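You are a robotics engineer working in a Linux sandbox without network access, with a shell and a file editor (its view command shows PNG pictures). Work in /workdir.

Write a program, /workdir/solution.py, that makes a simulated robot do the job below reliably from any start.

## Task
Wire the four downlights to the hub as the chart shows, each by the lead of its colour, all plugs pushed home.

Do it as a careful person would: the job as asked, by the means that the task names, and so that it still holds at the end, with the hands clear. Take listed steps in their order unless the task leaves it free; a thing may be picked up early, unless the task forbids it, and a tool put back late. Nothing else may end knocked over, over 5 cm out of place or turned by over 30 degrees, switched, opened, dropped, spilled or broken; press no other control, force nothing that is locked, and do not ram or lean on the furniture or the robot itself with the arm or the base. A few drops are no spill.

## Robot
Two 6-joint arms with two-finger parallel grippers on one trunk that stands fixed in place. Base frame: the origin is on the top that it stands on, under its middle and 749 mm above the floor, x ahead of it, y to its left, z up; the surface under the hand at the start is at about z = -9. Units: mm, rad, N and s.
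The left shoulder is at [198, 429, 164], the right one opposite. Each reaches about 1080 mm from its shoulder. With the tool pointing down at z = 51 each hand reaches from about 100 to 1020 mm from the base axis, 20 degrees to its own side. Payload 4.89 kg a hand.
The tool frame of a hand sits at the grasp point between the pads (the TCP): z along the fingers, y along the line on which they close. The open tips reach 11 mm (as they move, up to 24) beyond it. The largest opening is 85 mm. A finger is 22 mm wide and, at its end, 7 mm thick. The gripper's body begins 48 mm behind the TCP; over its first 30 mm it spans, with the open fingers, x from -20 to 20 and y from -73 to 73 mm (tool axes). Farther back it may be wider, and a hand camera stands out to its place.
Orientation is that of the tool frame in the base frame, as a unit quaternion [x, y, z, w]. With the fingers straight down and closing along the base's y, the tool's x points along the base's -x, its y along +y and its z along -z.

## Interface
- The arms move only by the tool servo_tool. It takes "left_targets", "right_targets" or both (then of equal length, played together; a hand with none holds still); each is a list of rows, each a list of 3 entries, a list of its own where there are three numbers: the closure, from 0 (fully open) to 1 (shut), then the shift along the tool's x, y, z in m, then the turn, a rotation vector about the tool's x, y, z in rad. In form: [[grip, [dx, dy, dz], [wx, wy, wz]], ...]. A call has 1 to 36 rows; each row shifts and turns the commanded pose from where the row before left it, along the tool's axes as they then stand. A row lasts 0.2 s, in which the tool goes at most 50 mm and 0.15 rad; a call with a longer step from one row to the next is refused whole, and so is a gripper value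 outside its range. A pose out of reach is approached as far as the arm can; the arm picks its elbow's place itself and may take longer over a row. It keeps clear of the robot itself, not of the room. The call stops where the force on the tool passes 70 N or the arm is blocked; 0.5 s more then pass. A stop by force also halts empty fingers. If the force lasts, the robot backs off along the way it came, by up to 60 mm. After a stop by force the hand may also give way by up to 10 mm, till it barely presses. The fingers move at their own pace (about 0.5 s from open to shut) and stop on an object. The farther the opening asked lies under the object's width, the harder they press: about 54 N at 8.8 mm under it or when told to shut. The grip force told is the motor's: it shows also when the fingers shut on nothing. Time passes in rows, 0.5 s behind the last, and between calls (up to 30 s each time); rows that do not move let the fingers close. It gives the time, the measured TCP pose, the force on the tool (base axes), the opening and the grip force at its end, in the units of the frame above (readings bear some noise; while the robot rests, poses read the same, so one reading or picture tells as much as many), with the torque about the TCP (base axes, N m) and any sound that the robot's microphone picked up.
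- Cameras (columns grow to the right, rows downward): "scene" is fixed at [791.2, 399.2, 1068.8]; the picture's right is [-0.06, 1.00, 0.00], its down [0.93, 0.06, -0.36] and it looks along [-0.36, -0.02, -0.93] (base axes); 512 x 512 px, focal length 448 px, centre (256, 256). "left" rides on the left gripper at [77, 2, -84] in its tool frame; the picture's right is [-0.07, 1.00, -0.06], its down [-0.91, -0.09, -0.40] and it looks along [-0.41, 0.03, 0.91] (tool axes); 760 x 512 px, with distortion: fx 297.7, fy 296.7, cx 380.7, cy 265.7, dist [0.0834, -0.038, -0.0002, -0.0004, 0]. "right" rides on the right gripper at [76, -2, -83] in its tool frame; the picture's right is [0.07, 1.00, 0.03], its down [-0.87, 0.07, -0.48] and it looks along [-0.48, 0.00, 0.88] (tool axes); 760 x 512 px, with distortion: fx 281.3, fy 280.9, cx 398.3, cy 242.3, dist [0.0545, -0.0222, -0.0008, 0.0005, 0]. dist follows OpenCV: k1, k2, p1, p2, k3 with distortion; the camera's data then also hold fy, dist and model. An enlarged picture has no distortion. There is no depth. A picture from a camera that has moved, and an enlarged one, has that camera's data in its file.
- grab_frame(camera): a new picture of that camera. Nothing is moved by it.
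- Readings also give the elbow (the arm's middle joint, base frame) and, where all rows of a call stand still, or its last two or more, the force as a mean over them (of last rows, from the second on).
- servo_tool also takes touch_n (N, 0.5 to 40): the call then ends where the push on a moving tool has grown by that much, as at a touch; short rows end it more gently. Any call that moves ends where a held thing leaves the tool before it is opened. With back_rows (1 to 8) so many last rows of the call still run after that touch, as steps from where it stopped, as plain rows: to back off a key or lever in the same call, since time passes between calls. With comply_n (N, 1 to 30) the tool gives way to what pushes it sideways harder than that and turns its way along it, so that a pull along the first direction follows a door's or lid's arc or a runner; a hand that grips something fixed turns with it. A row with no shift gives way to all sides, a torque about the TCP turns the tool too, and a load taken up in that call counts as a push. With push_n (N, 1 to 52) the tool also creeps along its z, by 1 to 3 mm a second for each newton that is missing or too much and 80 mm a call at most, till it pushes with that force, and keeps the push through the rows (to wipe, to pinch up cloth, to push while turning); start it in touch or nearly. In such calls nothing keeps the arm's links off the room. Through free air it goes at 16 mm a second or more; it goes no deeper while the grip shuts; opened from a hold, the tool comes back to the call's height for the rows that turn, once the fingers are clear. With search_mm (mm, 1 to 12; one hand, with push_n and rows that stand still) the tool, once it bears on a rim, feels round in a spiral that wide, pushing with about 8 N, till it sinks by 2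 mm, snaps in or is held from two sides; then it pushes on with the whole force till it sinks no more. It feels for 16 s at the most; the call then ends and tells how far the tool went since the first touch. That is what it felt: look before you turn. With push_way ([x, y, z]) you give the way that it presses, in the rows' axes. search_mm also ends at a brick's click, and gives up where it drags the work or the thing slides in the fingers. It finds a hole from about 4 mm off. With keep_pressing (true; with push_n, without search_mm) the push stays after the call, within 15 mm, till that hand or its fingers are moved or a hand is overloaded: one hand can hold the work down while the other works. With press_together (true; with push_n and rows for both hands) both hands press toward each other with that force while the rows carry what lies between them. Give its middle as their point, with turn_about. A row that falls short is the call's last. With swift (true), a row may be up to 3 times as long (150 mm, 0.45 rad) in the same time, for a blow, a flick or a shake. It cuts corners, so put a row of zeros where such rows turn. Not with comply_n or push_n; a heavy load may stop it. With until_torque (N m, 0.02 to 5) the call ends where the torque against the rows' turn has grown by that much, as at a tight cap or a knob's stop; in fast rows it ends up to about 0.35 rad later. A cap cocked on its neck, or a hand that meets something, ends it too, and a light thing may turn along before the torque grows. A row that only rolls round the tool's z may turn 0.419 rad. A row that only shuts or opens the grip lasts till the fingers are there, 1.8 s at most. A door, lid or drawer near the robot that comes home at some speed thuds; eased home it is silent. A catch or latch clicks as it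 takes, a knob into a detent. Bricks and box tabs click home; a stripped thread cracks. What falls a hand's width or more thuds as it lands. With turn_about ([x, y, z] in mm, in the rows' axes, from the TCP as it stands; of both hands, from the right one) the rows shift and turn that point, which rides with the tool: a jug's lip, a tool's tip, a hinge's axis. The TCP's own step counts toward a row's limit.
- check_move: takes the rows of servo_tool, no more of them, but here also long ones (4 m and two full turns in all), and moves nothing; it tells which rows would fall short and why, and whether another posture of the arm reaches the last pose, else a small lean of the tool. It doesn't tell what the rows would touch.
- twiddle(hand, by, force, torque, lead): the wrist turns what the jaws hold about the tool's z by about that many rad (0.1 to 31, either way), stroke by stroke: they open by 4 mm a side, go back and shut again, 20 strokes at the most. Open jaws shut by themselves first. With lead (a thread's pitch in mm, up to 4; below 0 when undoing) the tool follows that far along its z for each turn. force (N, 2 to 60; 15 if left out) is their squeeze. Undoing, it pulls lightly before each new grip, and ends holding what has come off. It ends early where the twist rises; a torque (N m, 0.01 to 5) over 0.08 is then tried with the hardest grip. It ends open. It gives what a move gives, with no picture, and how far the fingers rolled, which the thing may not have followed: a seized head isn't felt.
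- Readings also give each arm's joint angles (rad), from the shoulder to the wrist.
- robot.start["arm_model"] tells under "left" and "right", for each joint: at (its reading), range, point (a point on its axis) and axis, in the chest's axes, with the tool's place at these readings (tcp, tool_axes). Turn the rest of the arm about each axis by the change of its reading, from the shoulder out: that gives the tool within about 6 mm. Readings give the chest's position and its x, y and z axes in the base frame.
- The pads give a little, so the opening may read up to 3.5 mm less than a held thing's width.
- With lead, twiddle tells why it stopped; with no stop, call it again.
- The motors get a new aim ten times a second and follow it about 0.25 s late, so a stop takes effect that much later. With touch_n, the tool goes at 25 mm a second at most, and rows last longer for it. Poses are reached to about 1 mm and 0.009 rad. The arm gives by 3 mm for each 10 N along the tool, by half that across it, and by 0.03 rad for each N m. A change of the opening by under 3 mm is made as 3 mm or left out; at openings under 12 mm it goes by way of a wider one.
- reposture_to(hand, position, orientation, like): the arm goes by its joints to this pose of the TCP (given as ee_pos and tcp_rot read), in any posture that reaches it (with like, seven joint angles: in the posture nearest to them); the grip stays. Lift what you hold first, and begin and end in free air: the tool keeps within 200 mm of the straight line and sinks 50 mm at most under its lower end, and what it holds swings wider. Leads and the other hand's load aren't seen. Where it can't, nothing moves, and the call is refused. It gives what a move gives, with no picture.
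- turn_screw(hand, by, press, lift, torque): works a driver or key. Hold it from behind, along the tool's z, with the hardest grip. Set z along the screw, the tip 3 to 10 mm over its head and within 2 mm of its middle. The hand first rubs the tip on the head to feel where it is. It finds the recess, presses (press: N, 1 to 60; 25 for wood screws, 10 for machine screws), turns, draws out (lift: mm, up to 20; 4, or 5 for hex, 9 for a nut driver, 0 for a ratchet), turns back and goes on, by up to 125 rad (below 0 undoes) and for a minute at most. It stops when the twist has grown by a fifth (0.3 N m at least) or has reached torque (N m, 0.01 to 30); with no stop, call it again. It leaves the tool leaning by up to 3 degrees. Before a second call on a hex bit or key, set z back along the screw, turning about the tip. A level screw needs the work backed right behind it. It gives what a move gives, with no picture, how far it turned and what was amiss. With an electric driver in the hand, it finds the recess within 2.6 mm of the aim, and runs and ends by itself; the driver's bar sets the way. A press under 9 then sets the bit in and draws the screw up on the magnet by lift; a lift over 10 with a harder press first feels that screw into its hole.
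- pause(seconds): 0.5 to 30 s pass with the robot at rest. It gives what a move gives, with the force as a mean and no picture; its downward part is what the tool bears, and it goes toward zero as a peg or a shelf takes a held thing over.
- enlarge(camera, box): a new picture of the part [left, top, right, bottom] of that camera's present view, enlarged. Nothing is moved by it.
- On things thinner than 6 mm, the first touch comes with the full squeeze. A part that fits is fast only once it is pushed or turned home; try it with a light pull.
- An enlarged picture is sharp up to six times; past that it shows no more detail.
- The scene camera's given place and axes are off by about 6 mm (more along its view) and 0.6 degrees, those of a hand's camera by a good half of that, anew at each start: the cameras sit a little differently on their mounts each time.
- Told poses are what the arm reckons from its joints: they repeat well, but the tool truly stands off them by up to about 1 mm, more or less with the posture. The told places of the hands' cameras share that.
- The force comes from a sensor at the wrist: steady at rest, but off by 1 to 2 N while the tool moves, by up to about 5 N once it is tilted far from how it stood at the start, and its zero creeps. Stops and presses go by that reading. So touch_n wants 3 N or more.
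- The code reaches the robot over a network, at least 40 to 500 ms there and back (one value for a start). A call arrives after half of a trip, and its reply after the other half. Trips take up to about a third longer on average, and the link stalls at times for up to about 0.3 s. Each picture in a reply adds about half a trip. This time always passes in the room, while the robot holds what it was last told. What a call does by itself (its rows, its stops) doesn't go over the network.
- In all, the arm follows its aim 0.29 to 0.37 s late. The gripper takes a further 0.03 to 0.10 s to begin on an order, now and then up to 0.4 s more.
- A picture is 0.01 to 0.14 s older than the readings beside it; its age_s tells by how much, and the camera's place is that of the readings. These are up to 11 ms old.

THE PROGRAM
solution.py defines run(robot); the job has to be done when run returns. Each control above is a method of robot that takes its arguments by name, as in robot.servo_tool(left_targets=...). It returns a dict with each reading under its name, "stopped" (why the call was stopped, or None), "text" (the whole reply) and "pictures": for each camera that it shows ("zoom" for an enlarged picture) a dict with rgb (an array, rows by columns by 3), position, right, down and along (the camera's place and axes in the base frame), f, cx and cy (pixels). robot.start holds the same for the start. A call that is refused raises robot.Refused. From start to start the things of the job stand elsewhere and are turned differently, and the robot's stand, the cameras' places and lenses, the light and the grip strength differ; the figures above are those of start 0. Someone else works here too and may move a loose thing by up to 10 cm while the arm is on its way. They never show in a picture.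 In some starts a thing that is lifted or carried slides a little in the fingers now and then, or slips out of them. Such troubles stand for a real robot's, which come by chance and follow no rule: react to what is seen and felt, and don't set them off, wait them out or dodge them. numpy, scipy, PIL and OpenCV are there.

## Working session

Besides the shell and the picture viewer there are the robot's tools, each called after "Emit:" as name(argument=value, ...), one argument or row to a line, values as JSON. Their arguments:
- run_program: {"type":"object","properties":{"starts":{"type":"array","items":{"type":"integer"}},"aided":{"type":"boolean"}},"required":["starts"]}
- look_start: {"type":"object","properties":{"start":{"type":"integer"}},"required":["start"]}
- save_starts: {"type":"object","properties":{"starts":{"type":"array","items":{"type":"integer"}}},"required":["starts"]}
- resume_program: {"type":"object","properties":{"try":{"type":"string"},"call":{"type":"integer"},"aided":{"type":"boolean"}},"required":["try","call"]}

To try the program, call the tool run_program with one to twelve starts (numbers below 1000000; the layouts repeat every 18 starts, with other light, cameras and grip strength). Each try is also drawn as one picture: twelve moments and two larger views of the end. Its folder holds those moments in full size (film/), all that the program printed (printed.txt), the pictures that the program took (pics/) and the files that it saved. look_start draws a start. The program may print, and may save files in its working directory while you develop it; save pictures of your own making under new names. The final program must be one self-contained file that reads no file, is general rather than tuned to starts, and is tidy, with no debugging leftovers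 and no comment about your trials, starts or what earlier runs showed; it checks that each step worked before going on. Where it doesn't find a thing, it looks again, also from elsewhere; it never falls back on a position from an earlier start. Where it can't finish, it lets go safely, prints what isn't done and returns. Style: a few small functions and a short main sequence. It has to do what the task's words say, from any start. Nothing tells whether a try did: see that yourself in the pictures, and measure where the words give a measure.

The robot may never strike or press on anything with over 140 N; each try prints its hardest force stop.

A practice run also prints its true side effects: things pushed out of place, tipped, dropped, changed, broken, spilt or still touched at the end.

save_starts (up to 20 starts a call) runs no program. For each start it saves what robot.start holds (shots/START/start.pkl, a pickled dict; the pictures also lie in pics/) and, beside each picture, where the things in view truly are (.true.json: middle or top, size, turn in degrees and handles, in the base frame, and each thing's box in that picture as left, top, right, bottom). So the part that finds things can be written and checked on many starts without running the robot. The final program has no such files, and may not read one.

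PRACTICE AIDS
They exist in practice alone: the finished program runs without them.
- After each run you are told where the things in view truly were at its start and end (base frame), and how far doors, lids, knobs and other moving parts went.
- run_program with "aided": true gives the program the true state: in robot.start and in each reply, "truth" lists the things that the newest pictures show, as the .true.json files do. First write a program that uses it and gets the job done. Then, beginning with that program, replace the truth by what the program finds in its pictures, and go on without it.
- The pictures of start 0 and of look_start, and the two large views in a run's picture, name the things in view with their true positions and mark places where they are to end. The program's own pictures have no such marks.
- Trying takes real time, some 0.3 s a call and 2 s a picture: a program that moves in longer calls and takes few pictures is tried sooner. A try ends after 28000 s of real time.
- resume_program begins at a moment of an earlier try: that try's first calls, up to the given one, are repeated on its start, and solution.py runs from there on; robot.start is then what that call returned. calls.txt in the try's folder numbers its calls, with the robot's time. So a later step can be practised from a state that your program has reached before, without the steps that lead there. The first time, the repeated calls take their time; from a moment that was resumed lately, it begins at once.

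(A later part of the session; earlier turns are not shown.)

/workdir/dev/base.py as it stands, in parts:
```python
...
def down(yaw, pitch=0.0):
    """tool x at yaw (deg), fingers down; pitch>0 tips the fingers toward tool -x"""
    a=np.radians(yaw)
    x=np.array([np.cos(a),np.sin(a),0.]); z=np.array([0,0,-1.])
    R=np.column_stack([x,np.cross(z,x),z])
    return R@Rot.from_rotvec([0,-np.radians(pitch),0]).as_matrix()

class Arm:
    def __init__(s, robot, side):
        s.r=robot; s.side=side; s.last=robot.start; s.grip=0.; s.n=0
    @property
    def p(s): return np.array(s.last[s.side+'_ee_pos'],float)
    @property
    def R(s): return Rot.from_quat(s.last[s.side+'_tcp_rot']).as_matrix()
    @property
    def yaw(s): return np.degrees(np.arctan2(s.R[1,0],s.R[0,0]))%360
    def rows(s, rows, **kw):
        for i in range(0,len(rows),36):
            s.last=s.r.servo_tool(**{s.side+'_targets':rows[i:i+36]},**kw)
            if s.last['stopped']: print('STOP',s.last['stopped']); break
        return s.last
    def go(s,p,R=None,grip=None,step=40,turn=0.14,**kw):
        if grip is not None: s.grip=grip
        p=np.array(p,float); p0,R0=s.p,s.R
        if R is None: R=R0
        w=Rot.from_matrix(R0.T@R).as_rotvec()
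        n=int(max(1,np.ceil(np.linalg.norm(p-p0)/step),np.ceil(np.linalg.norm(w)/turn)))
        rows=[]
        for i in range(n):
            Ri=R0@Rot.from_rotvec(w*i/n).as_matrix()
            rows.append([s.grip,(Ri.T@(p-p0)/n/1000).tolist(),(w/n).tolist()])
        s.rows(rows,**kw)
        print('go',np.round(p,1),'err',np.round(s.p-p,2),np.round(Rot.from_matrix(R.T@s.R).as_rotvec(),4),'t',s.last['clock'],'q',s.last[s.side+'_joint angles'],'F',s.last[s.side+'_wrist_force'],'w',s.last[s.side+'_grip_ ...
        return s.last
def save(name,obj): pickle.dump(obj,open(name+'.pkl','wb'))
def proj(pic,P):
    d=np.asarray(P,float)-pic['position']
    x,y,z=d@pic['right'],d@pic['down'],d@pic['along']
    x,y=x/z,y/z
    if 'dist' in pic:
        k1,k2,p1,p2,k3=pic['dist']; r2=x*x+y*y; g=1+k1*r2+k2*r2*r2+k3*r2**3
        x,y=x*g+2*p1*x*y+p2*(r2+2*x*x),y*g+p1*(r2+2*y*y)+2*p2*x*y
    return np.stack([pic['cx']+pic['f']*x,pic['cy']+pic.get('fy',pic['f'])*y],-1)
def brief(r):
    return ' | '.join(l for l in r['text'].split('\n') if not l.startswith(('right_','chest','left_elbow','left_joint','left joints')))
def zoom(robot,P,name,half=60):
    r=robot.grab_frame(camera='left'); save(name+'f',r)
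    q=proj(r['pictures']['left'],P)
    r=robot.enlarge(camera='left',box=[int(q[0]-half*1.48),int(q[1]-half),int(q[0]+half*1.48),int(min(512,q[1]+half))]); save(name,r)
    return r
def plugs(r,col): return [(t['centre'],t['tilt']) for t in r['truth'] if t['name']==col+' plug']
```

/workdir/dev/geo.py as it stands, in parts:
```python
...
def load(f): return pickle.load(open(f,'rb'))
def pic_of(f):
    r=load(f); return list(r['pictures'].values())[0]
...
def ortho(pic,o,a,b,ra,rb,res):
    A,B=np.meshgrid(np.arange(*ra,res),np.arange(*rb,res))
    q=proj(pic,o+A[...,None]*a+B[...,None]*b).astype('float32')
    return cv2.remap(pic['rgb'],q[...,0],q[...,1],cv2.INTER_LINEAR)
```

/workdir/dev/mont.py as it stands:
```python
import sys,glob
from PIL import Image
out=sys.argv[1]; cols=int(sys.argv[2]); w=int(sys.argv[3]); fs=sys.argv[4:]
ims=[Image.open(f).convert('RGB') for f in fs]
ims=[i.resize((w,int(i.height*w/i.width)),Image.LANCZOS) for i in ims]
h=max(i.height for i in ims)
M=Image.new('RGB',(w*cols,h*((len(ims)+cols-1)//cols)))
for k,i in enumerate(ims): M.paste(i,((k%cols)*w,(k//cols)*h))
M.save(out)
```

Emit:
run_program(
  starts=[0],
  aided=true,
)

```text
start 0: the program ran to its end; ended at 39 s after 30 calls; force stops 0; side effects: none; picture: runs/005_start0/film.png
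truly, at the start (base frame, mm): blue lead middle [519.0, 339.0, 5.0]; blue plug middle [656.0, 216.0, 9.0], turned -7.0 degrees; blue plug middle [362.0, 432.0, 9.0], turned 166.0 degrees; yellow lead middle [544.0, 409.0, 5.0]; yellow plug middle [681.0, 290.0, 9.0], turned -52.0 degrees; yellow plug middle [418.0, 544.0, 9.0], turned -116.0 degrees; red lead middle [574.0, 416.0, 4.0]; red plug middle [654.0, 268.0, 10.0], turned 103.0 degrees; red plug middle [435.0, 462.0, 9.0], turned 173.0 degrees; green lead middle [472.0, 343.0, 5.0]; green plug middle [604.0, 217.0, 9.0], turned 164.0 degrees; green plug middle [341.0, 471.0, 9.0], turned 9.0 degrees; wiring chart middle [325.0, 11.0, 122.0], turned 138.0 degrees; downlight board middle [463.0, 307.0, 22.0], turned 136.0 degrees
truly, at the end (base frame, mm): blue lead middle [513.0, 330.0, 5.0]; blue plug middle [649.0, 206.0, 9.0], turned -128.0 degrees; blue plug middle [362.0, 429.0, 9.0], turned 157.0 degrees; yellow lead middle [577.0, 309.0, 14.0]; yellow plug middle [585.0, 141.0, 29.0], turned 83.0 degrees; yellow plug middle [485.0, 469.0, 9.0], turned -20.0 degrees; red lead middle [552.0, 392.0, 16.0]; red plug middle [634.0, 247.0, 9.0], turned 52.0 degrees; red plug middle [434.0, 455.0, 11.0], turned -100.0 degrees; green lead middle [469.0, 337.0, 5.0]; green plug middle [599.0, 209.0, 9.0], turned -138.0 degrees; green plug middle [341.0, 469.0, 9.0], turned 20.0 degrees; downlight board middle [460.0, 302.0, 22.0], turned 135.0 degrees; wiring chart middle [325.0, 11.0, 122.0], turned 138.0 degrees
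 37.4 | left_ee_pos: [584.9, 140.8, 52.2] | left_tcp_rot: [0.923, 0.384, 0.018, -0.019] | left_wrist_force: [0.8, 0.4, 0.2] | left_mean force: [0.35, 0.43, 0.59] | left_torque: [-0.04, 0.13, 0.0] | left_grip_width: 25.2 | left_grip_force: 0.0
go [584.9 140.8  92.2] err [-3.2 -3.1 -0.9] [-0.0066 -0.0049 -0.0001] t 38.3 q [0.286, 0.382, 0.0, 1.805, 2.192, 1.614, -2.066] F [0.0, 0.5, 0.6] w 25.2 []
[([585.0, 141.0, 29.0], 89), ([485.0, 469.0, 9.0], 90)]
[{'name': 'blue lead', 'centre': [513.0, 330.0, 5.0], 'corners': [[381.0, 422.0, 9.0], [381.0, 422.0, 9.0], [633.0, 219.0, 9.0], [633.0, 219.0, 9.0]], 'top_z': 9.0}, {'name': 'blue plug', 'centre': [649.0, 206.0, 9.0], 'size': [12.0, 12.0, 45.0], 'yaw': -128.0, 'tilt': 90, 'foot_top_z': [2.0, 15.0]}, {'name': 'blue plug', 'centre': [362.0, 429.0, 9.0], 'size': [12.0, 12.0, 45.0], 'yaw': 157.0, 'tilt': 90, 'foot_top_z': [2.0, 15.0]}, {'name': 'yellow lead', 'centre': [577.0, 309.0, 14.0], 'corners': [[496.0, 451.0, 9.0], [599.0, 156.0, 30.0], [614.0, 175.0, 29.0], [496.0, 451.0, 9.0]], 'top_z': 30.0}, {'name': 'yellow plug', 'centre': [585.0, 141.0, 29.0], 'size': [12.0, 12.0, 45.0], 'yaw': 83.0, 'tilt': 89, 'foot_top_z': [23.0, 36.0]}, {'name': 'yellow plug', 'centre': [485.0, 469.0, 9.0], 'size': [12.0, 12.0, 45.0], 'yaw': -20.0, 'tilt': 90, 'foot_top_z': [2.0, 15.0]}, {'name': 'red lead', 'centre': [552.0, 392.0, 16.0], 'corners': [[454.0, 451.0, 11.0], [618.0, 259.0, 9.0], [618.0, 259.0, 9.0], [529.0, 475.0, 31.0]], 'top_z': 32.0}, {'name': 'red plug', 'centre': [634.0, 247.0, 9.0], 'size': [12.0, 12.0, 45.0], 'yaw': 52.0, 'tilt': 90, 'foot_top_z': [2.0, 15.0]}, {'name': 'red plug', 'centre': [434.0, 455.0, 11.0], 'size': [12.0, 12.0, 45.0], 'yaw': -100.0, 'tilt': 90, 'foot_top_z': [2.0, 19.0]}, {'name': 'green lead', 'centre':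 [469.0, 337.0, 5.0], 'corners': [[356.0, 454.0, 9.0], [585.0, 224.0, 9.0], [585.0, 224.0, 9.0], [356.0, 454.0, 9.0]], 'top_z': 9.0}, {'name': 'green plug', 'centre': [599.0, 209.0, 9.0], 'size': [12.0, 12.0, 45.0], 'yaw': -138.0, 'tilt': 90, 'foot_top_z': [2.0, 15.0]}, {'name': 'green plug', 'centre': [341.0, 469.0, 9.0], 'size': [12.0, 12.0, 45.0], 'yaw': 20.0, 'tilt': 90, 'foot_top_z': [2.0, 15.0]}, {'name': 'downlight board', 'centre': [460.0, 302.0, 22.0], 'size': [487.0, 315.0, 63.0], 'yaw': 135.0, 'tilt': 0, 'foot_top_z': [-9.0, 54.0]}, {'name': 'wiring chart', 'centre': [325.0, 11.0, 122.0], 'size': [416.0, 191.0, 263.0], 'yaw': 138.0, 'tilt': 0, 'foot_top_z': [-9.0, 254.0]}]
```

```bash
cd /workdir; head -n -1 runs/005_start0/printed.txt | cut -c1-600; python3 dev/mont.py v/m.png 3 500 $(ls runs/005_start0/pics/*zoom.png | tail -n 6)
```

```text
go [600. 300. 150.] err [-0.3  0.9  0.5] [0.0007 0.0019 0.0012] t 5.0 q [-0.028, 0.218, 0.0, 1.848, 2.063, 1.571, -0.78] F [0.3, 0.4, 0.7] w 0.0 []
go [590. 300.  40.] err [ 0.4 -0.3  0.7] [-0.0019  0.0007  0.0012] t 6.3 q [-0.026, 0.363, 0.0, 1.998, 2.363, 1.571, -0.778] F [0.0, 0.5, 0.4] w 0.0 []
STOP stopped in row 10 (left hand): the force on the tool changed by as much as was asked; the commanded pose now lies on the row's line, as far along as the tool got
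go [590. 300.  20.] err [ 0.2 -0.2  6.3] [-0.0019  0.0007  0.0012] t 8.9 q [-0.026, 0.389, 0.0, 2.011, 2.402, 1.571, -0.778] F [0.3, 0.5, 0.4] w 0.0 []
clock: 8.9 | left_ee_pos: [590.2, 299.8, 26.3] | left_tcp_rot: [0.367, 0.93, 0.001, 0.0] | left_wrist_force: [0.3, 0.5, 0.4] | left_torque: [-0.07, 0.06, 0.0] | left_grip_width: 0.0 | left_grip_force: 43.2 | stopped in row 10 (left hand): the force on the tool changed by as much as was asked; the commanded pose now lies on the row's line, as far along as the tool got
go [590. 300.  50.] err [-0.1 -0.5 -0.4] [-0.0019  0.0007  0.0012] t 10.8 q [-0.024, 0.347, 0.0, 1.991, 2.34, 1.571, -0.777] F [0.2, 0.3, 0.0] w 30.0 []
go [679.5 291.4  50. ] err [ 0.36 -0.16 -0.2 ] [ 0.003  -0.0033 -0.0032] t 12.2 q [-0.01, 0.517, 0.0, 1.719, 2.236, 1.566, -0.757] F [-0.3, 0.3, 0.1] w 30.0 []
go [679.5 291.4  27.5] err [1.26 0.14 4.1 ] [ 0.0048 -0.0041 -0.0032] t 13.7 q [-0.012, 0.545, 0.0, 1.73, 2.276, 1.564, -0.759] F [0.6, 0.8, 8.9] w 30.0 []
clock: 14.8 | left_ee_pos: [680.9, 290.8, 31.5] | left_tcp_rot: [0.365, 0.931, 0.0, 0.001] | left_wrist_force: [0.5, -1.7, 8.2] | left_mean force: [0.69, -1.3, 8.55] | left_torque: [-0.04, 0.11, 0.04] | left_grip_width: 12.4 | left_grip_force: 53.3
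[([682.0, 290.0, 9.0], 91), ([418.0, 544.0, 9.0], 90)]
go [679.5 291.4 100. ] err [-0.54  1.74 -3.3 ] [0.0026 0.0011 0.0031] t 16.1 q [-0.01, 0.45, 0.0, 1.677, 2.126, 1.571, -0.764] F [0.5, 0.3, -0.4] w 12.4 []
[([680.0, 292.0, 74.0], 91), ([418.0, 544.0, 9.0], 90)]
go [615.  169.3  99. ] err [-0.58 -0.87  0.1 ] [ 0.0018  0.0008 -0.0054] t 19.4 q [0.204, 0.401, 0.0, 1.749, 2.149, 1.573, -2.129] F [0.1, 0.5, -0.4] w 12.4 []
go [605.9 159.9  48. ] err [ 0.05 -0.42 -0.4 ] [-0.0008  0.0018  0.0036] t 20.6 q [0.223, 0.466, 0.0, 1.808, 2.276, 1.573, -2.119] F [0.2, 0.2, -0.2] w 12.4 []
go [605.9 159.9  48. ] err [ 0.15 -0.22 -0.2 ] [0.0018 0.0008 0.0036] t 21.5 q [0.222, 0.466, 0.0, 1.808, 2.274, 1.573, -2.119] F [0.1, 0.0, -0.3] w 12.4 []
[([606.0, 159.0, 25.0], 91), ([484.0, 476.0, 9.0], 90)]
STOP stopped in row 7 (left hand): the force on the tool changed by as much as was asked; the commanded pose now lies on the row's line, as far along as the tool got
go [590.7 144.1  48. ] err [ 8.63 10.01  0.4 ] [0.0003 0.0045 0.0036] t 23.7 q [0.234, 0.459, 0.0, 1.819, 2.279, 1.574, -2.107] F [1.3, 1.2, 0.2] w 12.4 []
clock: 23.7 | left_ee_pos: [599.3, 154.1, 48.4] | left_tcp_rot: [0.921, 0.389, 0.002, -0.001] | left_wrist_force: [1.3, 1.2, 0.2] | left_torque: [-0.04, 0.09, 0.0] | left_grip_width: 12.4 | left_grip_force: 53.7 | stopped in row 7 (left hand): the force on the tool changed by as much as was asked; the commanded pose now lies on the row's line, as far along as the tool got
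[([599.0, 154.0, 26.0], 91), ([484.0, 476.0, 9.0], 90)]
clock: 34.6 | left_ee_pos: [584.9, 140.8, 52.2] | left_tcp_rot: [0.923, 0.384, 0.018, -0.019] | left_wrist_force: [8.3, 7.3, 1.9] | left_mean force: [6.67, 7.41, 1.3] | left_torque: [0.13, -0.08, -0.03] | left_grip_width: 12.4 | left_grip_force: 53.9 | left hand out of reach, approached as far as the arm can: row 2 (row 2: the arm would meet the robot's body; short by 0.0 mm and 0.0 rad) | the left tool went since the first touch: [-14.5, -13.6, 3.5] | heard: snap
dict_keys(['stopped', 'text', 'clock', 'left_ee_pos', 'left_tcp_rot', 'left_wrist_force', 'left_mean force', 'left_torque', 'left_grip_width', 'left_grip_force', 'left_joint angles', 'left_elbow', 'left hand out of reach, approached as far as the arm can', 'right_ee_pos', 'right_tcp_rot', 'right_wrist_force', 'right_mean force', 'right_torque', 'right_grip_width', 'right_grip_force', 'right_joint angles', 'right_elbow', "left joints allow a turn about the tool's z of", 'the left tool went since the first touch', 'chest position', 'chest axes', 'heard', 'truth', 'pictures'])
[([585.0, 141.0, 29.0], 89), ([485.0, 469.0, 9.0], 90)]
clock: 35.9 | left_ee_pos: [584.8, 140.8, 52.2] | left_tcp_rot: [0.923, 0.384, 0.018, -0.019] | left_wrist_force: [8.5, 7.7, 1.7] | left_mean force: [8.29, 7.66, 1.73] | left_torque: [0.08, -0.04, -0.03] | left_grip_width: 12.4 | left_grip_force: 53.9
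clock: 37.4 | left_ee_pos: [584.9, 140.8, 52.2] | left_tcp_rot: [0.923, 0.384, 0.018, -0.019] | left_wrist_force: [0.8, 0.4, 0.2] | left_mean force: [0.35, 0.43, 0.59] | left_torque: [-0.04, 0.13, 0.0] | left_grip_width: 25.2 | left_grip_force: 0.0
go [584.9 140.8  92.2] err [-3.2 -3.1 -0.9] [-0.0066 -0.0049 -0.0001] t 38.3 q [0.286, 0.382, 0.0, 1.805, 2.192, 1.614, -2.066] F [0.0, 0.5, 0.6] w 25.2 []
[([585.0, 141.0, 29.0], 89), ([485.0, 469.0, 9.0], 90)]
```

View /workdir/v/m.png

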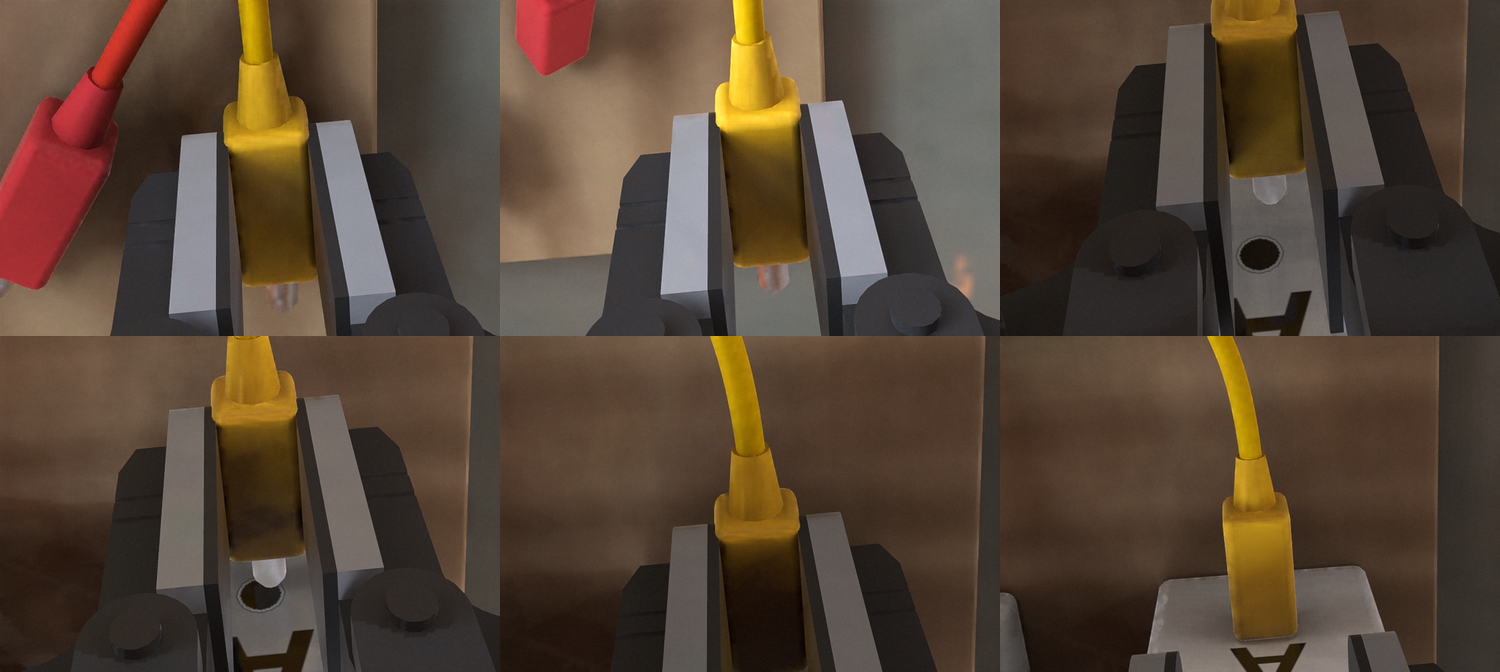

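```bash
cd /workdir; python3 - <<'EOF'
s=open('dev/base.py').read()
s=s.replace("s.grip=0.; s.n=0","s.grip=0.; s.cp=s.p; s.cR=s.R")
s=s.replace("p0,R0=s.p,s.R","p0,R0=s.cp,s.cR")
s=s.replace("        s.rows(rows,**kw)\n","        s.rows(rows,**kw); s.cp,s.cR=p,R\n        if s.last['stopped']:\n            d=(p-p0)/np.linalg.norm(p-p0); s.cp=p0+d*((s.p-p0)@d)\n        if s.quiet: return s.last\n")
s=s.replace("class Arm:\n","class Arm:\n    quiet=False\n").replace(",list(s.last.get('pictures',{})))",")").replace("'q',s.last[s.side+'_joint angles'],","")
open('dev/base.py','w').write(s)
EOF
cat > dev/e4.py <<'EOF'
def insert(robot,L,S,n,u,yaw,col,tag):
    Z=np.array([0,0,1.])
    L.go(S+n*45+Z*70,down(yaw))
    L.go(S+n*28+Z*19,down(yaw))
    r=zoom(robot,S+n*5,tag+'d'); print(plugs(r,col))
    L.quiet=True
    for x in np.arange(26,8,-1.):
        r=L.go(S+n*x+Z*19,down(yaw)); F=np.array(r['left_wrist_force']); d=L.p-S-Z*19
        print(x,np.round([d@n,d@u,d[2]],1),np.round([F@n,F@u,F[2]],1),r.get('heard'))
    L.quiet=False
    r=L.rows([[0.7,[0,0,0],[0,0,0]]]); L.grip=0.7
    L.go(L.cp+Z*120+n*50)
    r=robot.grab_frame(camera='left'); print(plugs(r,col))
def run(robot):
    th=robot.start['truth']
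    b=[t for t in th if t['name']=='downlight board'][0]
    a=np.radians(b['yaw']); u=np.array([np.cos(a),np.sin(a),0]); n=np.array([np.sin(a),-np.cos(a),0])
    c=np.array(b['centre']); c[2]=0; Z=np.array([0,0,1.])
    L=Arm(robot,'left'); Rr=Arm(robot,'right')
    Rr.go(Rr.p+Z*100); Rr.go([550,-300,345])
    yaw=b['yaw']-90
    d=np.array([-15,15,0.]); d/=np.linalg.norm(d)
    g=np.array([418,544,0.])-2*d
    L.go(g+Z*100,down(315),grip=0.7)
    L.go(g+Z*27.5,down(315),step=20)
    L.grip=1
    r=L.rows([[1,[0,0,0],[0,0,0]]]); print(brief(r))
    L.go(g+Z*150-u*80)
    L.go(g+Z*150-u*80,down(180))
    robot.enlarge(camera='scene',box=[130,200,360,410])
    L.go(g+Z*150-u*80,down(yaw))
    r=robot.enlarge(camera='scene',box=[130,200,360,410]); print(plugs(r,'yellow'))
    insert(robot,L,c-17.5*u-38.5*n+Z*29.3,n,u,yaw,'yellow','a')
    r=robot.grab_frame(camera='scene')
    P=[np.array(t['centre']) for t in r['truth'] if t['name']=='yellow plug' and t['centre'][2]<20][0]
    C=np.array([t['corners'] for t in r['truth'] if t['name']=='yellow lead'][0]); C=C[np.argmin(np.linalg.norm(C-P,axis=1))]
    d=P-C; print(P,C); d[2]=0; d/=np.linalg.norm(d); g=P*[1,1,0]-2*d; y=np.degrees(np.arctan2(-d[1],-d[0]))
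    L.go(g+Z*100,down(y),grip=0.78)
    L.go(g+Z*27.5,down(y),step=20)
    L.grip=1
    r=L.rows([[1,[0,0,0],[0,0,0]]]); print(brief(r))
    L.go(g+Z*100)
    insert(robot,L,c-204*u-38.5*n+Z*29.3,n,u,yaw,'yellow','b')
EOF
cat dev/base.py dev/e4.py > solution.py
```

```text
(no output)
```

Emit:
run_program(
  starts=[0],
  aided=true,
)

```text
start 0: the program ran to its end; ended at 74 s after 65 calls; force stops 0; side effects: none; picture: runs/006_start0/film.png
truly, at the start (base frame, mm): blue lead middle [519.0, 339.0, 5.0]; blue plug middle [656.0, 216.0, 9.0], turned -7.0 degrees; blue plug middle [362.0, 432.0, 9.0], turned 166.0 degrees; yellow lead middle [544.0, 409.0, 5.0]; yellow plug middle [681.0, 290.0, 9.0], turned -52.0 degrees; yellow plug middle [418.0, 544.0, 9.0], turned -116.0 degrees; red lead middle [574.0, 416.0, 4.0]; red plug middle [654.0, 268.0, 10.0], turned 103.0 degrees; red plug middle [435.0, 462.0, 9.0], turned 173.0 degrees; green lead middle [472.0, 343.0, 5.0]; green plug middle [604.0, 217.0, 9.0], turned 164.0 degrees; green plug middle [341.0, 471.0, 9.0], turned 9.0 degrees; wiring chart middle [325.0, 11.0, 122.0], turned 138.0 degrees; downlight board middle [463.0, 307.0, 22.0], turned 136.0 degrees
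truly, at the end (base frame, mm): blue lead middle [518.0, 334.0, 5.0]; blue plug middle [653.0, 209.0, 10.0], turned -48.0 degrees; blue plug middle [363.0, 430.0, 9.0], turned 162.0 degrees; yellow lead middle [563.0, 284.0, 28.0]; yellow plug middle [590.0, 146.0, 28.0], turned 136.0 degrees; yellow plug middle [457.0, 273.0, 29.0], turned -136.0 degrees; red lead middle [530.0, 319.0, 48.0]; red plug middle [620.0, 234.0, 21.0], turned -111.0 degrees; red plug middle [428.0, 417.0, 12.0], turned 73.0 degrees; green lead middle [471.0, 338.0, 5.0]; green plug middle [602.0, 211.0, 9.0], turned -163.0 degrees; green plug middle [342.0, 469.0, 9.0], turned -27.0 degrees; downlight board middle [462.0, 303.0, 22.0], turned 135.0 degrees; wiring chart middle [325.0, 11.0, 122.0], turned 138.0 degrees
0.0 [21.2 -0.6 -0.2] [ 6.  -2.9 -0.3] None
19.0 [20.6 -0.8 -0.4] [ 5.5 -3.4 -1.1] None
18.0 [19.9 -0.8 -0.1] [ 7.1 -4.1 -1.6] None
17.0 [19.4 -0.7 -0.1] [ 8.3 -3.8 -2.3] None
16.0 [19.2 -0.8 -0.2] [ 9.  -4.2 -2.3] None
15.0 [17.5 -0.9 -0.2] [ 9.3 -4.3 -2.4] None
14.0 [17.5 -0.9 -0.2] [ 9.3 -4.2 -2.2] None
13.0 [16.3 -0.8 -0.3] [ 9.1 -3.7 -2.1] None
12.0 [14.9 -0.7 -0.1] [ 9.2 -3.6 -2.3] snap
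11.0 [14.6 -0.8 -0.1] [12.1 -3.2 -2.3] None
10.0 [14.5 -0.7 -0.1] [13.7 -3.5 -2.7] None
9.0 [14.4 -0.8 -0. ] [18.3 -2.9 -3.5] None
go [489.8 309.6 168.3] err [-1.03  0.01 -0.1 ] [ 0.0021  0.0052 -0.0001] t 43.2 F [0.2, -0.2, 0.1] w 25.2
[([646.0, 298.0, 13.0], 97), ([459.0, 276.0, 29.0], 89)]
[646. 298.  13.] [636. 316.  10.]
go [645.  299.7 100. ] err [-0.43  0.35 -0.1 ] [-0.0003 -0.0045 -0.0048] t 46.4 F [0.4, 0.3, 0.8] w 19.2
go [645.  299.7  27.5] err [0.07 0.35 2.2 ] [ 0.0017 -0.001  -0.0031] t 47.9 F [-0.6, 0.9, 7.4] w 19.2
clock: 49.0 | left_ee_pos: [644.9, 299.7, 29.3] | left_tcp_rot: [0.506, 0.863, -0.001, -0.002] | left_wrist_force: [-1.7, -1.4, 5.9] | left_mean force: [-1.76, -0.87, 6.28] | left_torque: [0.03, 0.14, 0.03] | left_grip_width: 12.4 | left_grip_force: 54.1
go [645.  299.7 100. ] err [ 0.07  0.05 -0.2 ] [ 0.0017 -0.001  -0.0031] t 50.1 F [0.3, 0.0, 0.2] w 12.4
go [614.3 170.   99.3] err [-0.06  0.23 -0.9 ] [-0.0011 -0.0026  0.0017] t 52.8 F [0.6, 0.2, 0.1] w 12.4
go [602.5 157.7  48.3] err [-0.15  0.26 -0.1 ] [-0.0018 -0.0008  0.0017] t 54.0 F [0.2, 0.5, 0.6] w 12.4
[([601.0, 156.0, 29.0], 97), ([459.0, 276.0, 29.0], 89)]
26.0 [26.7  0.2 -0.2] [0.3 0.4 0.5] None
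25.0 [25.1  0.2 -0.1] [0.  0.1 0.5] None
24.0 [24.6  0.9 -0.4] [ 1.2 -0.7  0.6] None
23.0 [24.4  0.6 -0.4] [4.4 0.2 0.2] None
22.0 [24.4  0.6 -0.4] [6.5 2.5 0.6] None
21.0 [24.3  0.7 -0.3] [ 8.2  0.4 -0.1] None
20.0 [24.3  0.6 -0.3] [12.   0.8 -0.6] None
19.0 [24.2  0.7 -0.2] [15.4  0.2 -1.3] None
18.0 [24.1  0.6 -0.2] [15.4  0.4 -1. ] None
17.0 [21.9  0.7 -1. ] [13.5  0.4 -2.3] None
16.0 [21.7  0.7 -1. ] [15.3 -0.4 -4.1] None
15.0 [17.7  1.  -2.4] [ 6.8  2.6 -3.8] None
14.0 [17.   1.  -2.3] [ 7.8  1.3 -4.7] None
13.0 [16.5  0.9 -2.4] [ 8.9  1.3 -4.9] None
12.0 [16.2  1.1 -2.3] [11.4 -1.3 -5.8] None
11.0 [16.1  0.9 -2.3] [13.2  0.8 -5.6] None
10.0 [14.8  0.9 -2.2] [12.3 -1.8 -5.6] None
9.0 [12.9  0.5 -2.1] [12.3 -2.2 -6. ] None
go [624.  180.  168.3] err [-0.69  0.86 -0.3 ] [-0.0026  0.0011 -0.0027] t 73.7 F [0.0, -0.1, 0.0] w 25.2
[([590.0, 146.0, 28.0], 94), ([457.0, 273.0, 29.0], 89)]
```

```bash
cd /workdir; D=$(ls -d runs/* | tail -1); python3 dev/mont.py v/m.png 3 500 $(ls $D/pics/*.png | grep -v scene | tail -n 6)
```

```text
(no output)
```

View /workdir/v/m.png

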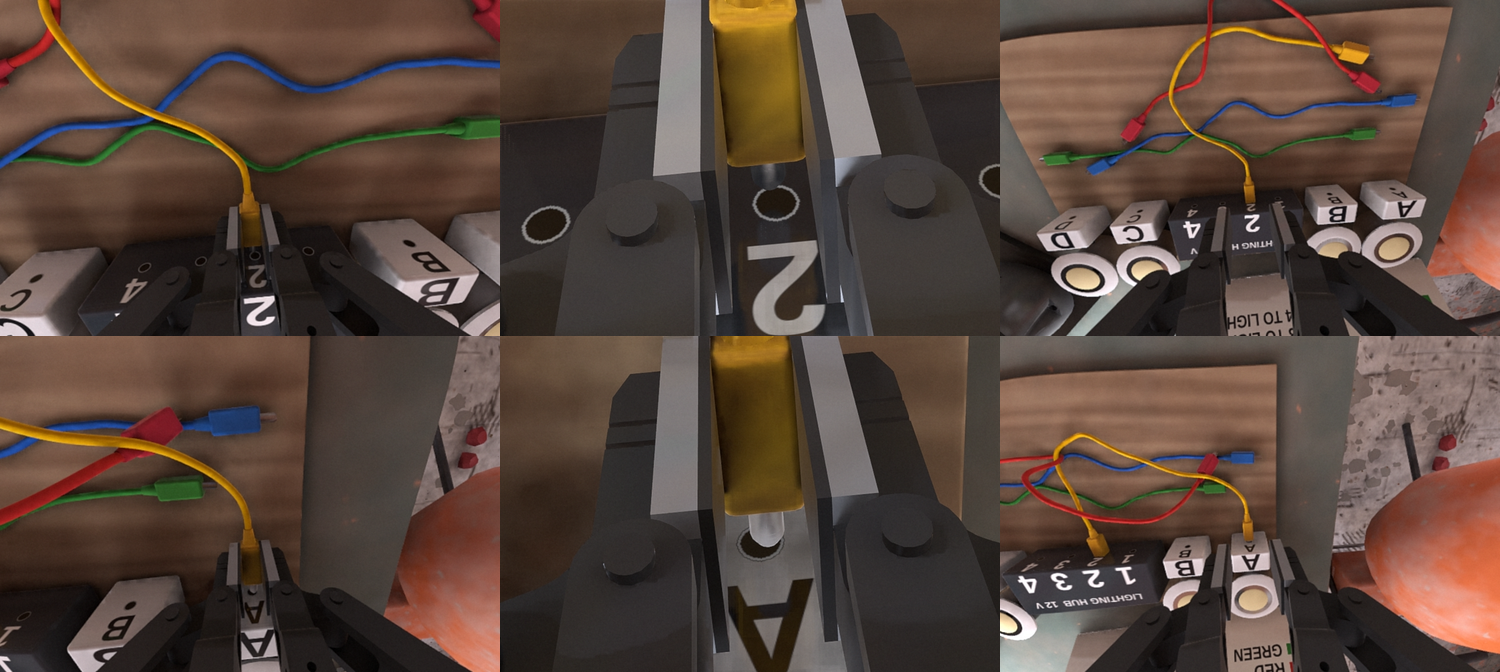

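```bash
cd /workdir; sed -n 9,22p runs/006_start0/printed.txt | cut -c1-150; cat > dev/m2.py <<'EOF'
from geo import *
a=np.radians(136); u=np.array([np.cos(a),np.sin(a),0]); n=np.array([np.sin(a),-np.cos(a),0]); c=np.array([463,307,0.])
p=load('shots/0/start.pkl')['pictures']['right']
p2=pic_of('runs/004_start0/s0.pkl')
ims=[]
for p in (p,p2):
    im=ortho(p,c+[0,0,2.5],u,n,(-300,0),(-260,200),1/2)
    for x in range(-300,0,10): cv2.line(im,((x+300)*2,0),((x+300)*2,12 if x%50 else 920),(255,0,255),1)
    for y in range(-260,200,10): cv2.line(im,(0,(y+260)*2),(12 if y%50 else 1560,(y+260)*2),(255,0,255),1)
    ims.append(im)
Image.fromarray(np.hstack(ims)).save('v/m.png')
import glob
for i in range(18):
    t={x['name']:x for x in json.load(open(f'shots/{i}/pics/000_scene.true.json'))['things']}
    b=t['downlight board']; ch=t['wiring chart']; a=np.radians(b['yaw']); u=np.array([np.cos(a),np.sin(a),0]); n=np.array([np.sin(a),-np.cos(a),0])
    a=np.radians(ch['yaw']); cu=np.array([np.cos(a),np.sin(a),0]); cn=np.array([np.sin(a),-np.cos(a),0])
    C=np.array(ch['centre'])-cu*ch['size'][0]/2+cn*ch['size'][1]/2-b['centre']
    s=b['size'][0]/475
    P=[(x['name'][0],int((np.array(x['centre'])-b['centre'])@u/s),int((np.array(x['centre'])-b['centre'])@n/s)) for x in json.load(open(f'shots/{i}/pics/000_scene.true.json'))['things'] if 'plug' in x['name']]
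    print(i,'chart corner rel. to board corner',round(C@u+b['size'][0]/2),round(C@n+b['size'][1]/2),' '.join(f'{a}{b},{c}' for a,b,c in P))
EOF
PYTHONPATH=dev:$PYTHONPATH python3 dev/m2.py
```

```text
[([649.0, 301.0, 9.0], 90), ([476.0, 486.0, 130.0], 90)]
go [480.1 299.5  99.3] err [-0.4  -0.12 -0.6 ] [-0.0011 -0.0026 -0.0054] t 22.3 F [-0.4, 0.3, 0.0] w 12.4
go [468.3 287.3  48.3] err [ 0.21 -0.09 -1.1 ] [-0.0011 -0.0026 -0.0054] t 23.4 F [0.0, 0.4, 0.3] w 12.4
[([645.0, 298.0, 12.0], 96), ([467.0, 287.0, 29.0], 90)]
26.0 [26.4  0.2 -0.9] [0.8 0.3 0.6] None
25.0 [25.   0.3 -0.9] [0.8 0.5 0.1] None
24.0 [24.4  1.  -0.7] [ 0.3 -0.   0.4] None
23.0 [23.6  0.2 -0.9] [1.1 0.5 0.3] None
22.0 [22.3  0.2 -0.9] [2.1 0.2 0.4] None
21.0 [21.8 -0.  -0.7] [ 4.1 -0.1  0.6] None
20.0 [21.2 -0.6 -0.2] [ 6.  -2.9 -0.3] None
19.0 [20.6 -0.8 -0.4] [ 5.5 -3.4 -1.1] None
18.0 [19.9 -0.8 -0.1] [ 7.1 -4.1 -1.6] None
17.0 [19.4 -0.7 -0.1] [ 8.3 -3.8 -2.3] None
0 chart corner rel. to board corner -67 -49 b-197,66 b155,19 y-164,135 y192,135 r-160,102 r124,89 g-159,32 g196,32
1 chart corner rel. to board corner -4 -79 b-165,71 b128,58 y-135,136 y141,135 r-162,121 r142,94 g-118,3 g169,-20
2 chart corner rel. to board corner 69 -27 b-191,13 b125,82 y-153,130 y183,127 r-171,95 r161,101 g-152,33 g166,19
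3 chart corner rel. to board corner 56 -18 b-171,70 b142,7 y-132,126 y200,137 r-194,99 r157,83 g-143,1 g197,33
4 chart corner rel. to board corner 49 -68 b-144,64 b160,-3 y-154,140 y192,135 r-170,92 r156,79 g-160,33 g182,40
5 chart corner rel. to board corner -20 -13 b-161,72 b130,52 y-147,133 y193,132 r-139,92 r170,101 g-162,-4 g163,0
6 chart corner rel. to board corner -19 -61 b-188,67 b152,66 y-141,148 y185,137 r-173,92 r154,92 g-117,30 g163,12
7 chart corner rel. to board corner 42 -83 b-208,72 b138,61 y-147,132 y184,129 r-188,102 r158,89 g-139,-20 g185,-6
8 chart corner rel. to board corner 100 -26 b-196,67 b143,5 y-167,136 y183,123 r-166,107 r169,102 g-127,31 g175,51
9 chart corner rel. to board corner 75 -25 b-189,66 b149,70 y-149,88 y183,135 r-156,125 r145,105 g-145,11 g169,-19
10 chart corner rel. to board corner 76 -108 b-191,67 b135,51 y-135,126 y186,136 r-187,103 r125,75 g-124,11 g174,43
11 chart corner rel. to board corner -76 -68 b-192,50 b161,67 y-145,122 y193,135 r-164,96 r169,101 g-160,33 g184,20
12 chart corner rel. to board corner 45 -156 b-198,67 b137,64 y-163,136 y184,140 r-187,102 r169,100 g-155,15 g173,5
13 chart corner rel. to board corner 53 -123 b-186,75 b147,66 y-168,136 y168,142 r-190,100 r150,118 g-127,-18 g176,55
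14 chart corner rel. to board corner 99 -38 b-184,64 b100,67 y-149,132 y176,133 r-178,100 r149,95 g-133,-3 g153,8
15 chart corner rel. to board corner -6 -82 b-192,66 b148,71 y-165,135 y189,134 r-187,101 r168,102 g-162,33 g189,0
16 chart corner rel. to board corner -4 -105 b-191,70 b133,49 y-156,134 y191,145 r-187,100 r164,94 g-99,35 g167,47
17 chart corner rel. to board corner 17 -101 b-159,61 b106,54 y-153,137 y169,123 r-167,119 r148,91 g-142,-2 g167,-2
```

View /workdir/v/m.png

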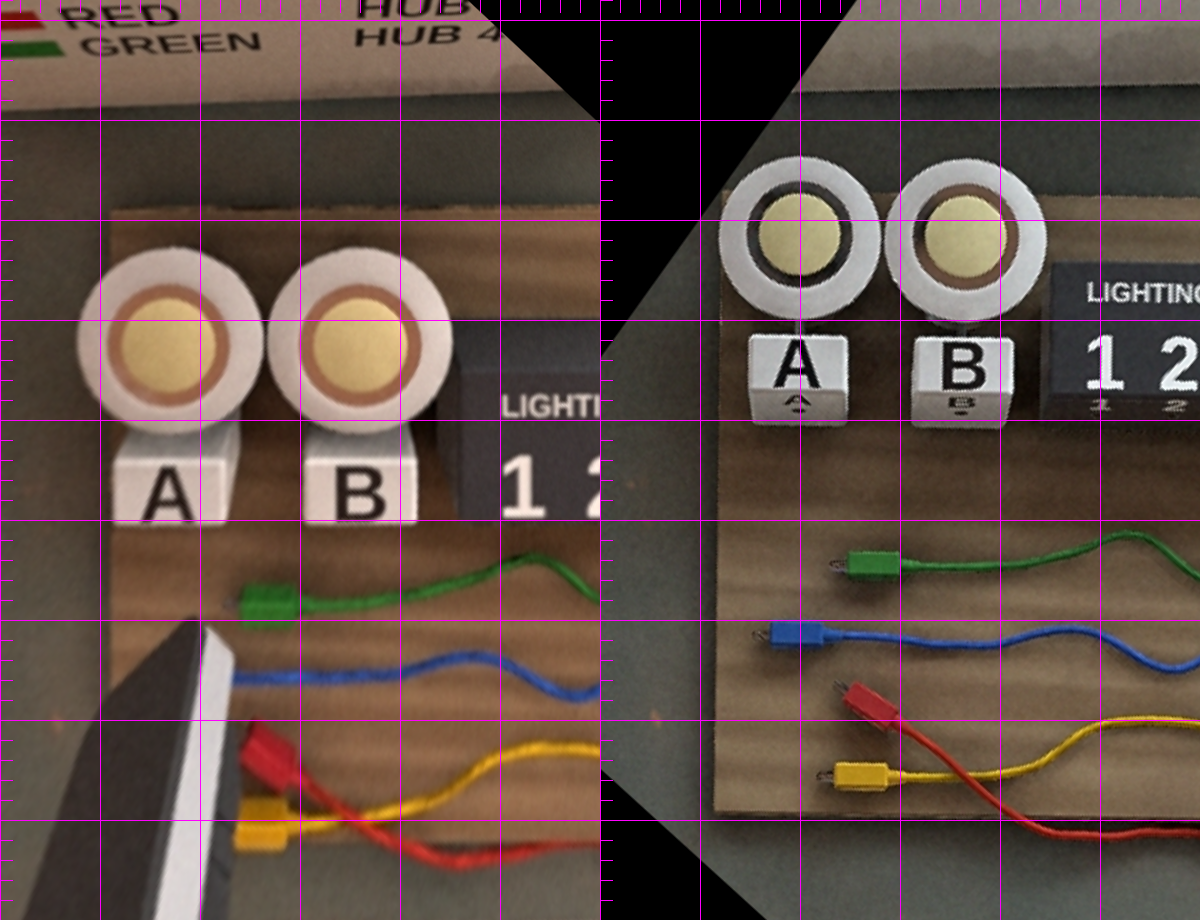

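```bash
cd /workdir; cat > dev/e5.py <<'EOF'
def rows_to(p0,R0,way):
    rows=[]
    for p,R,g in way:
        rows.append([g,(R0.T@(p-p0)/1000).tolist(),Rot.from_matrix(R0.T@R).as_rotvec().tolist()]); p0,R0=p,R
    return rows
def zoom_on(robot,pic,P,name,cam='left'):
    q=proj(pic,P); h,w=pic['rgb'].shape[:2]
    lo=np.clip(q.min(0),0,[w,h]); hi=np.clip(q.max(0),0,[w,h])
    r=robot.enlarge(camera=cam,box=[int(lo[0]),int(lo[1]),int(hi[0]),int(hi[1])]); save(name,r); return r
def run(robot):
    th=robot.start['truth']
    b=[t for t in th if t['name']=='downlight board'][0]
    a=np.radians(b['yaw']); u=np.array([np.cos(a),np.sin(a),0]); n=np.array([np.sin(a),-np.cos(a),0])
    s=b['size'][0]/475
    c=np.array(b['centre']); c[2]=b['foot_top_z'][0]+11.3*s; Z=np.array([0,0,1.])
    at=lambda x,y,z: c+s*(x*u+y*n+z*Z)
    L=Arm(robot,'left'); Rr=Arm(robot,'right')
    Y=b['yaw']
    Rr.go([*Rr.p[:2],380]); Rr.go(at(-400,-150,0)*[1,1,0]+Z*380)
    L.go([*L.p[:2],350])
    k=0
    for (x,y,z),dy in [((150,-60,420),0),((0,-90,300),90),((160,-90,200),90),((-160,-90,200),90),((-150,-60,300),170)]:
        R=down(Y+dy); r0=L.go(at(x,y,0)+Z*z-R@[80,0,-83],R)
        r=robot.grab_frame(camera='left'); r['pose']=r0; save(f'v{k}',r); pic=r['pictures']['left']
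        if k==1:
            zoom_on(robot,pic,[at(x,y,0) for x in (-260,20) for y in (-45,190)],'zl')
            zoom_on(robot,pic,[at(x,y,0) for x in (-20,260) for y in (-45,190)],'zr')
        k+=1
    ch=np.array([t for t in th if t['name']=='wiring chart'][0]['centre'])
    zoom_on(robot,robot.start['pictures']['scene'],[ch+x*u+y*(n*.7-Z) for x in (-230,230) for y in (-130,130)],'chart','scene')
    for name,P in [('rim',at(-232,-116,52)),('corner',at(-230,-145,3))]:
        for t in (30,45,60):
            RR=down(Y+180,t)
            out=[]
            for su,dy in [(-200,90),(-200,-90),(-120,90)]:
                wl=[(at(su,30,150),down(Y+90),.85),(at(su,30,150),down(Y+(90+dy)/2),.85),(at(su,-37.5,26)+14*n+19*Z,down(Y+dy),.85)]
                r=robot.check_move(left_targets=rows_to(L.cp,L.cR,wl),right_targets=rows_to(Rr.cp,Rr.cR,[(P-RR[:,2]*124,RR,1),(P-RR[:,2]*24,RR,1),(P-RR[:,2]*24,RR,1)]))
                out.append(r['text'][:170].replace('\n',' '))
            print(name,t,out)
    # near views of two plugs
    for col,sg in (('red',-1),('green',1)):
        P=sorted([np.array(t['centre']) for t in th if t['name']==col+' plug'],key=lambda p:-sg*p@u)[0]
        C=np.array([t['corners'] for t in th if t['name']==col+' lead'][0]); C=C[np.argmin(np.linalg.norm(C-P,axis=1))]
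        d=P-C; d[2]=0; d/=np.linalg.norm(d); R=down(np.clip(np.degrees(np.arctan2(d[1],d[0]))%360 if d[1]<0 or sg>0 else 340,60,340))
        L.go(at(0,50,130),down(Y+90),grip=.7)
        for j,back in enumerate((80,0)):
            r0=L.go(P+Z*90-d*back,R)
            r=robot.grab_frame(camera='left'); r['pose']=r0; save(f'{col}{j}f',r)
            zoom_on(robot,r['pictures']['left'],[P+R@[x,y,0] for x in (-50,35) for y in (-40,40)],f'{col}{j}')
EOF
cat dev/base.py dev/e5.py > solution.py
```

```text
(no output)
```

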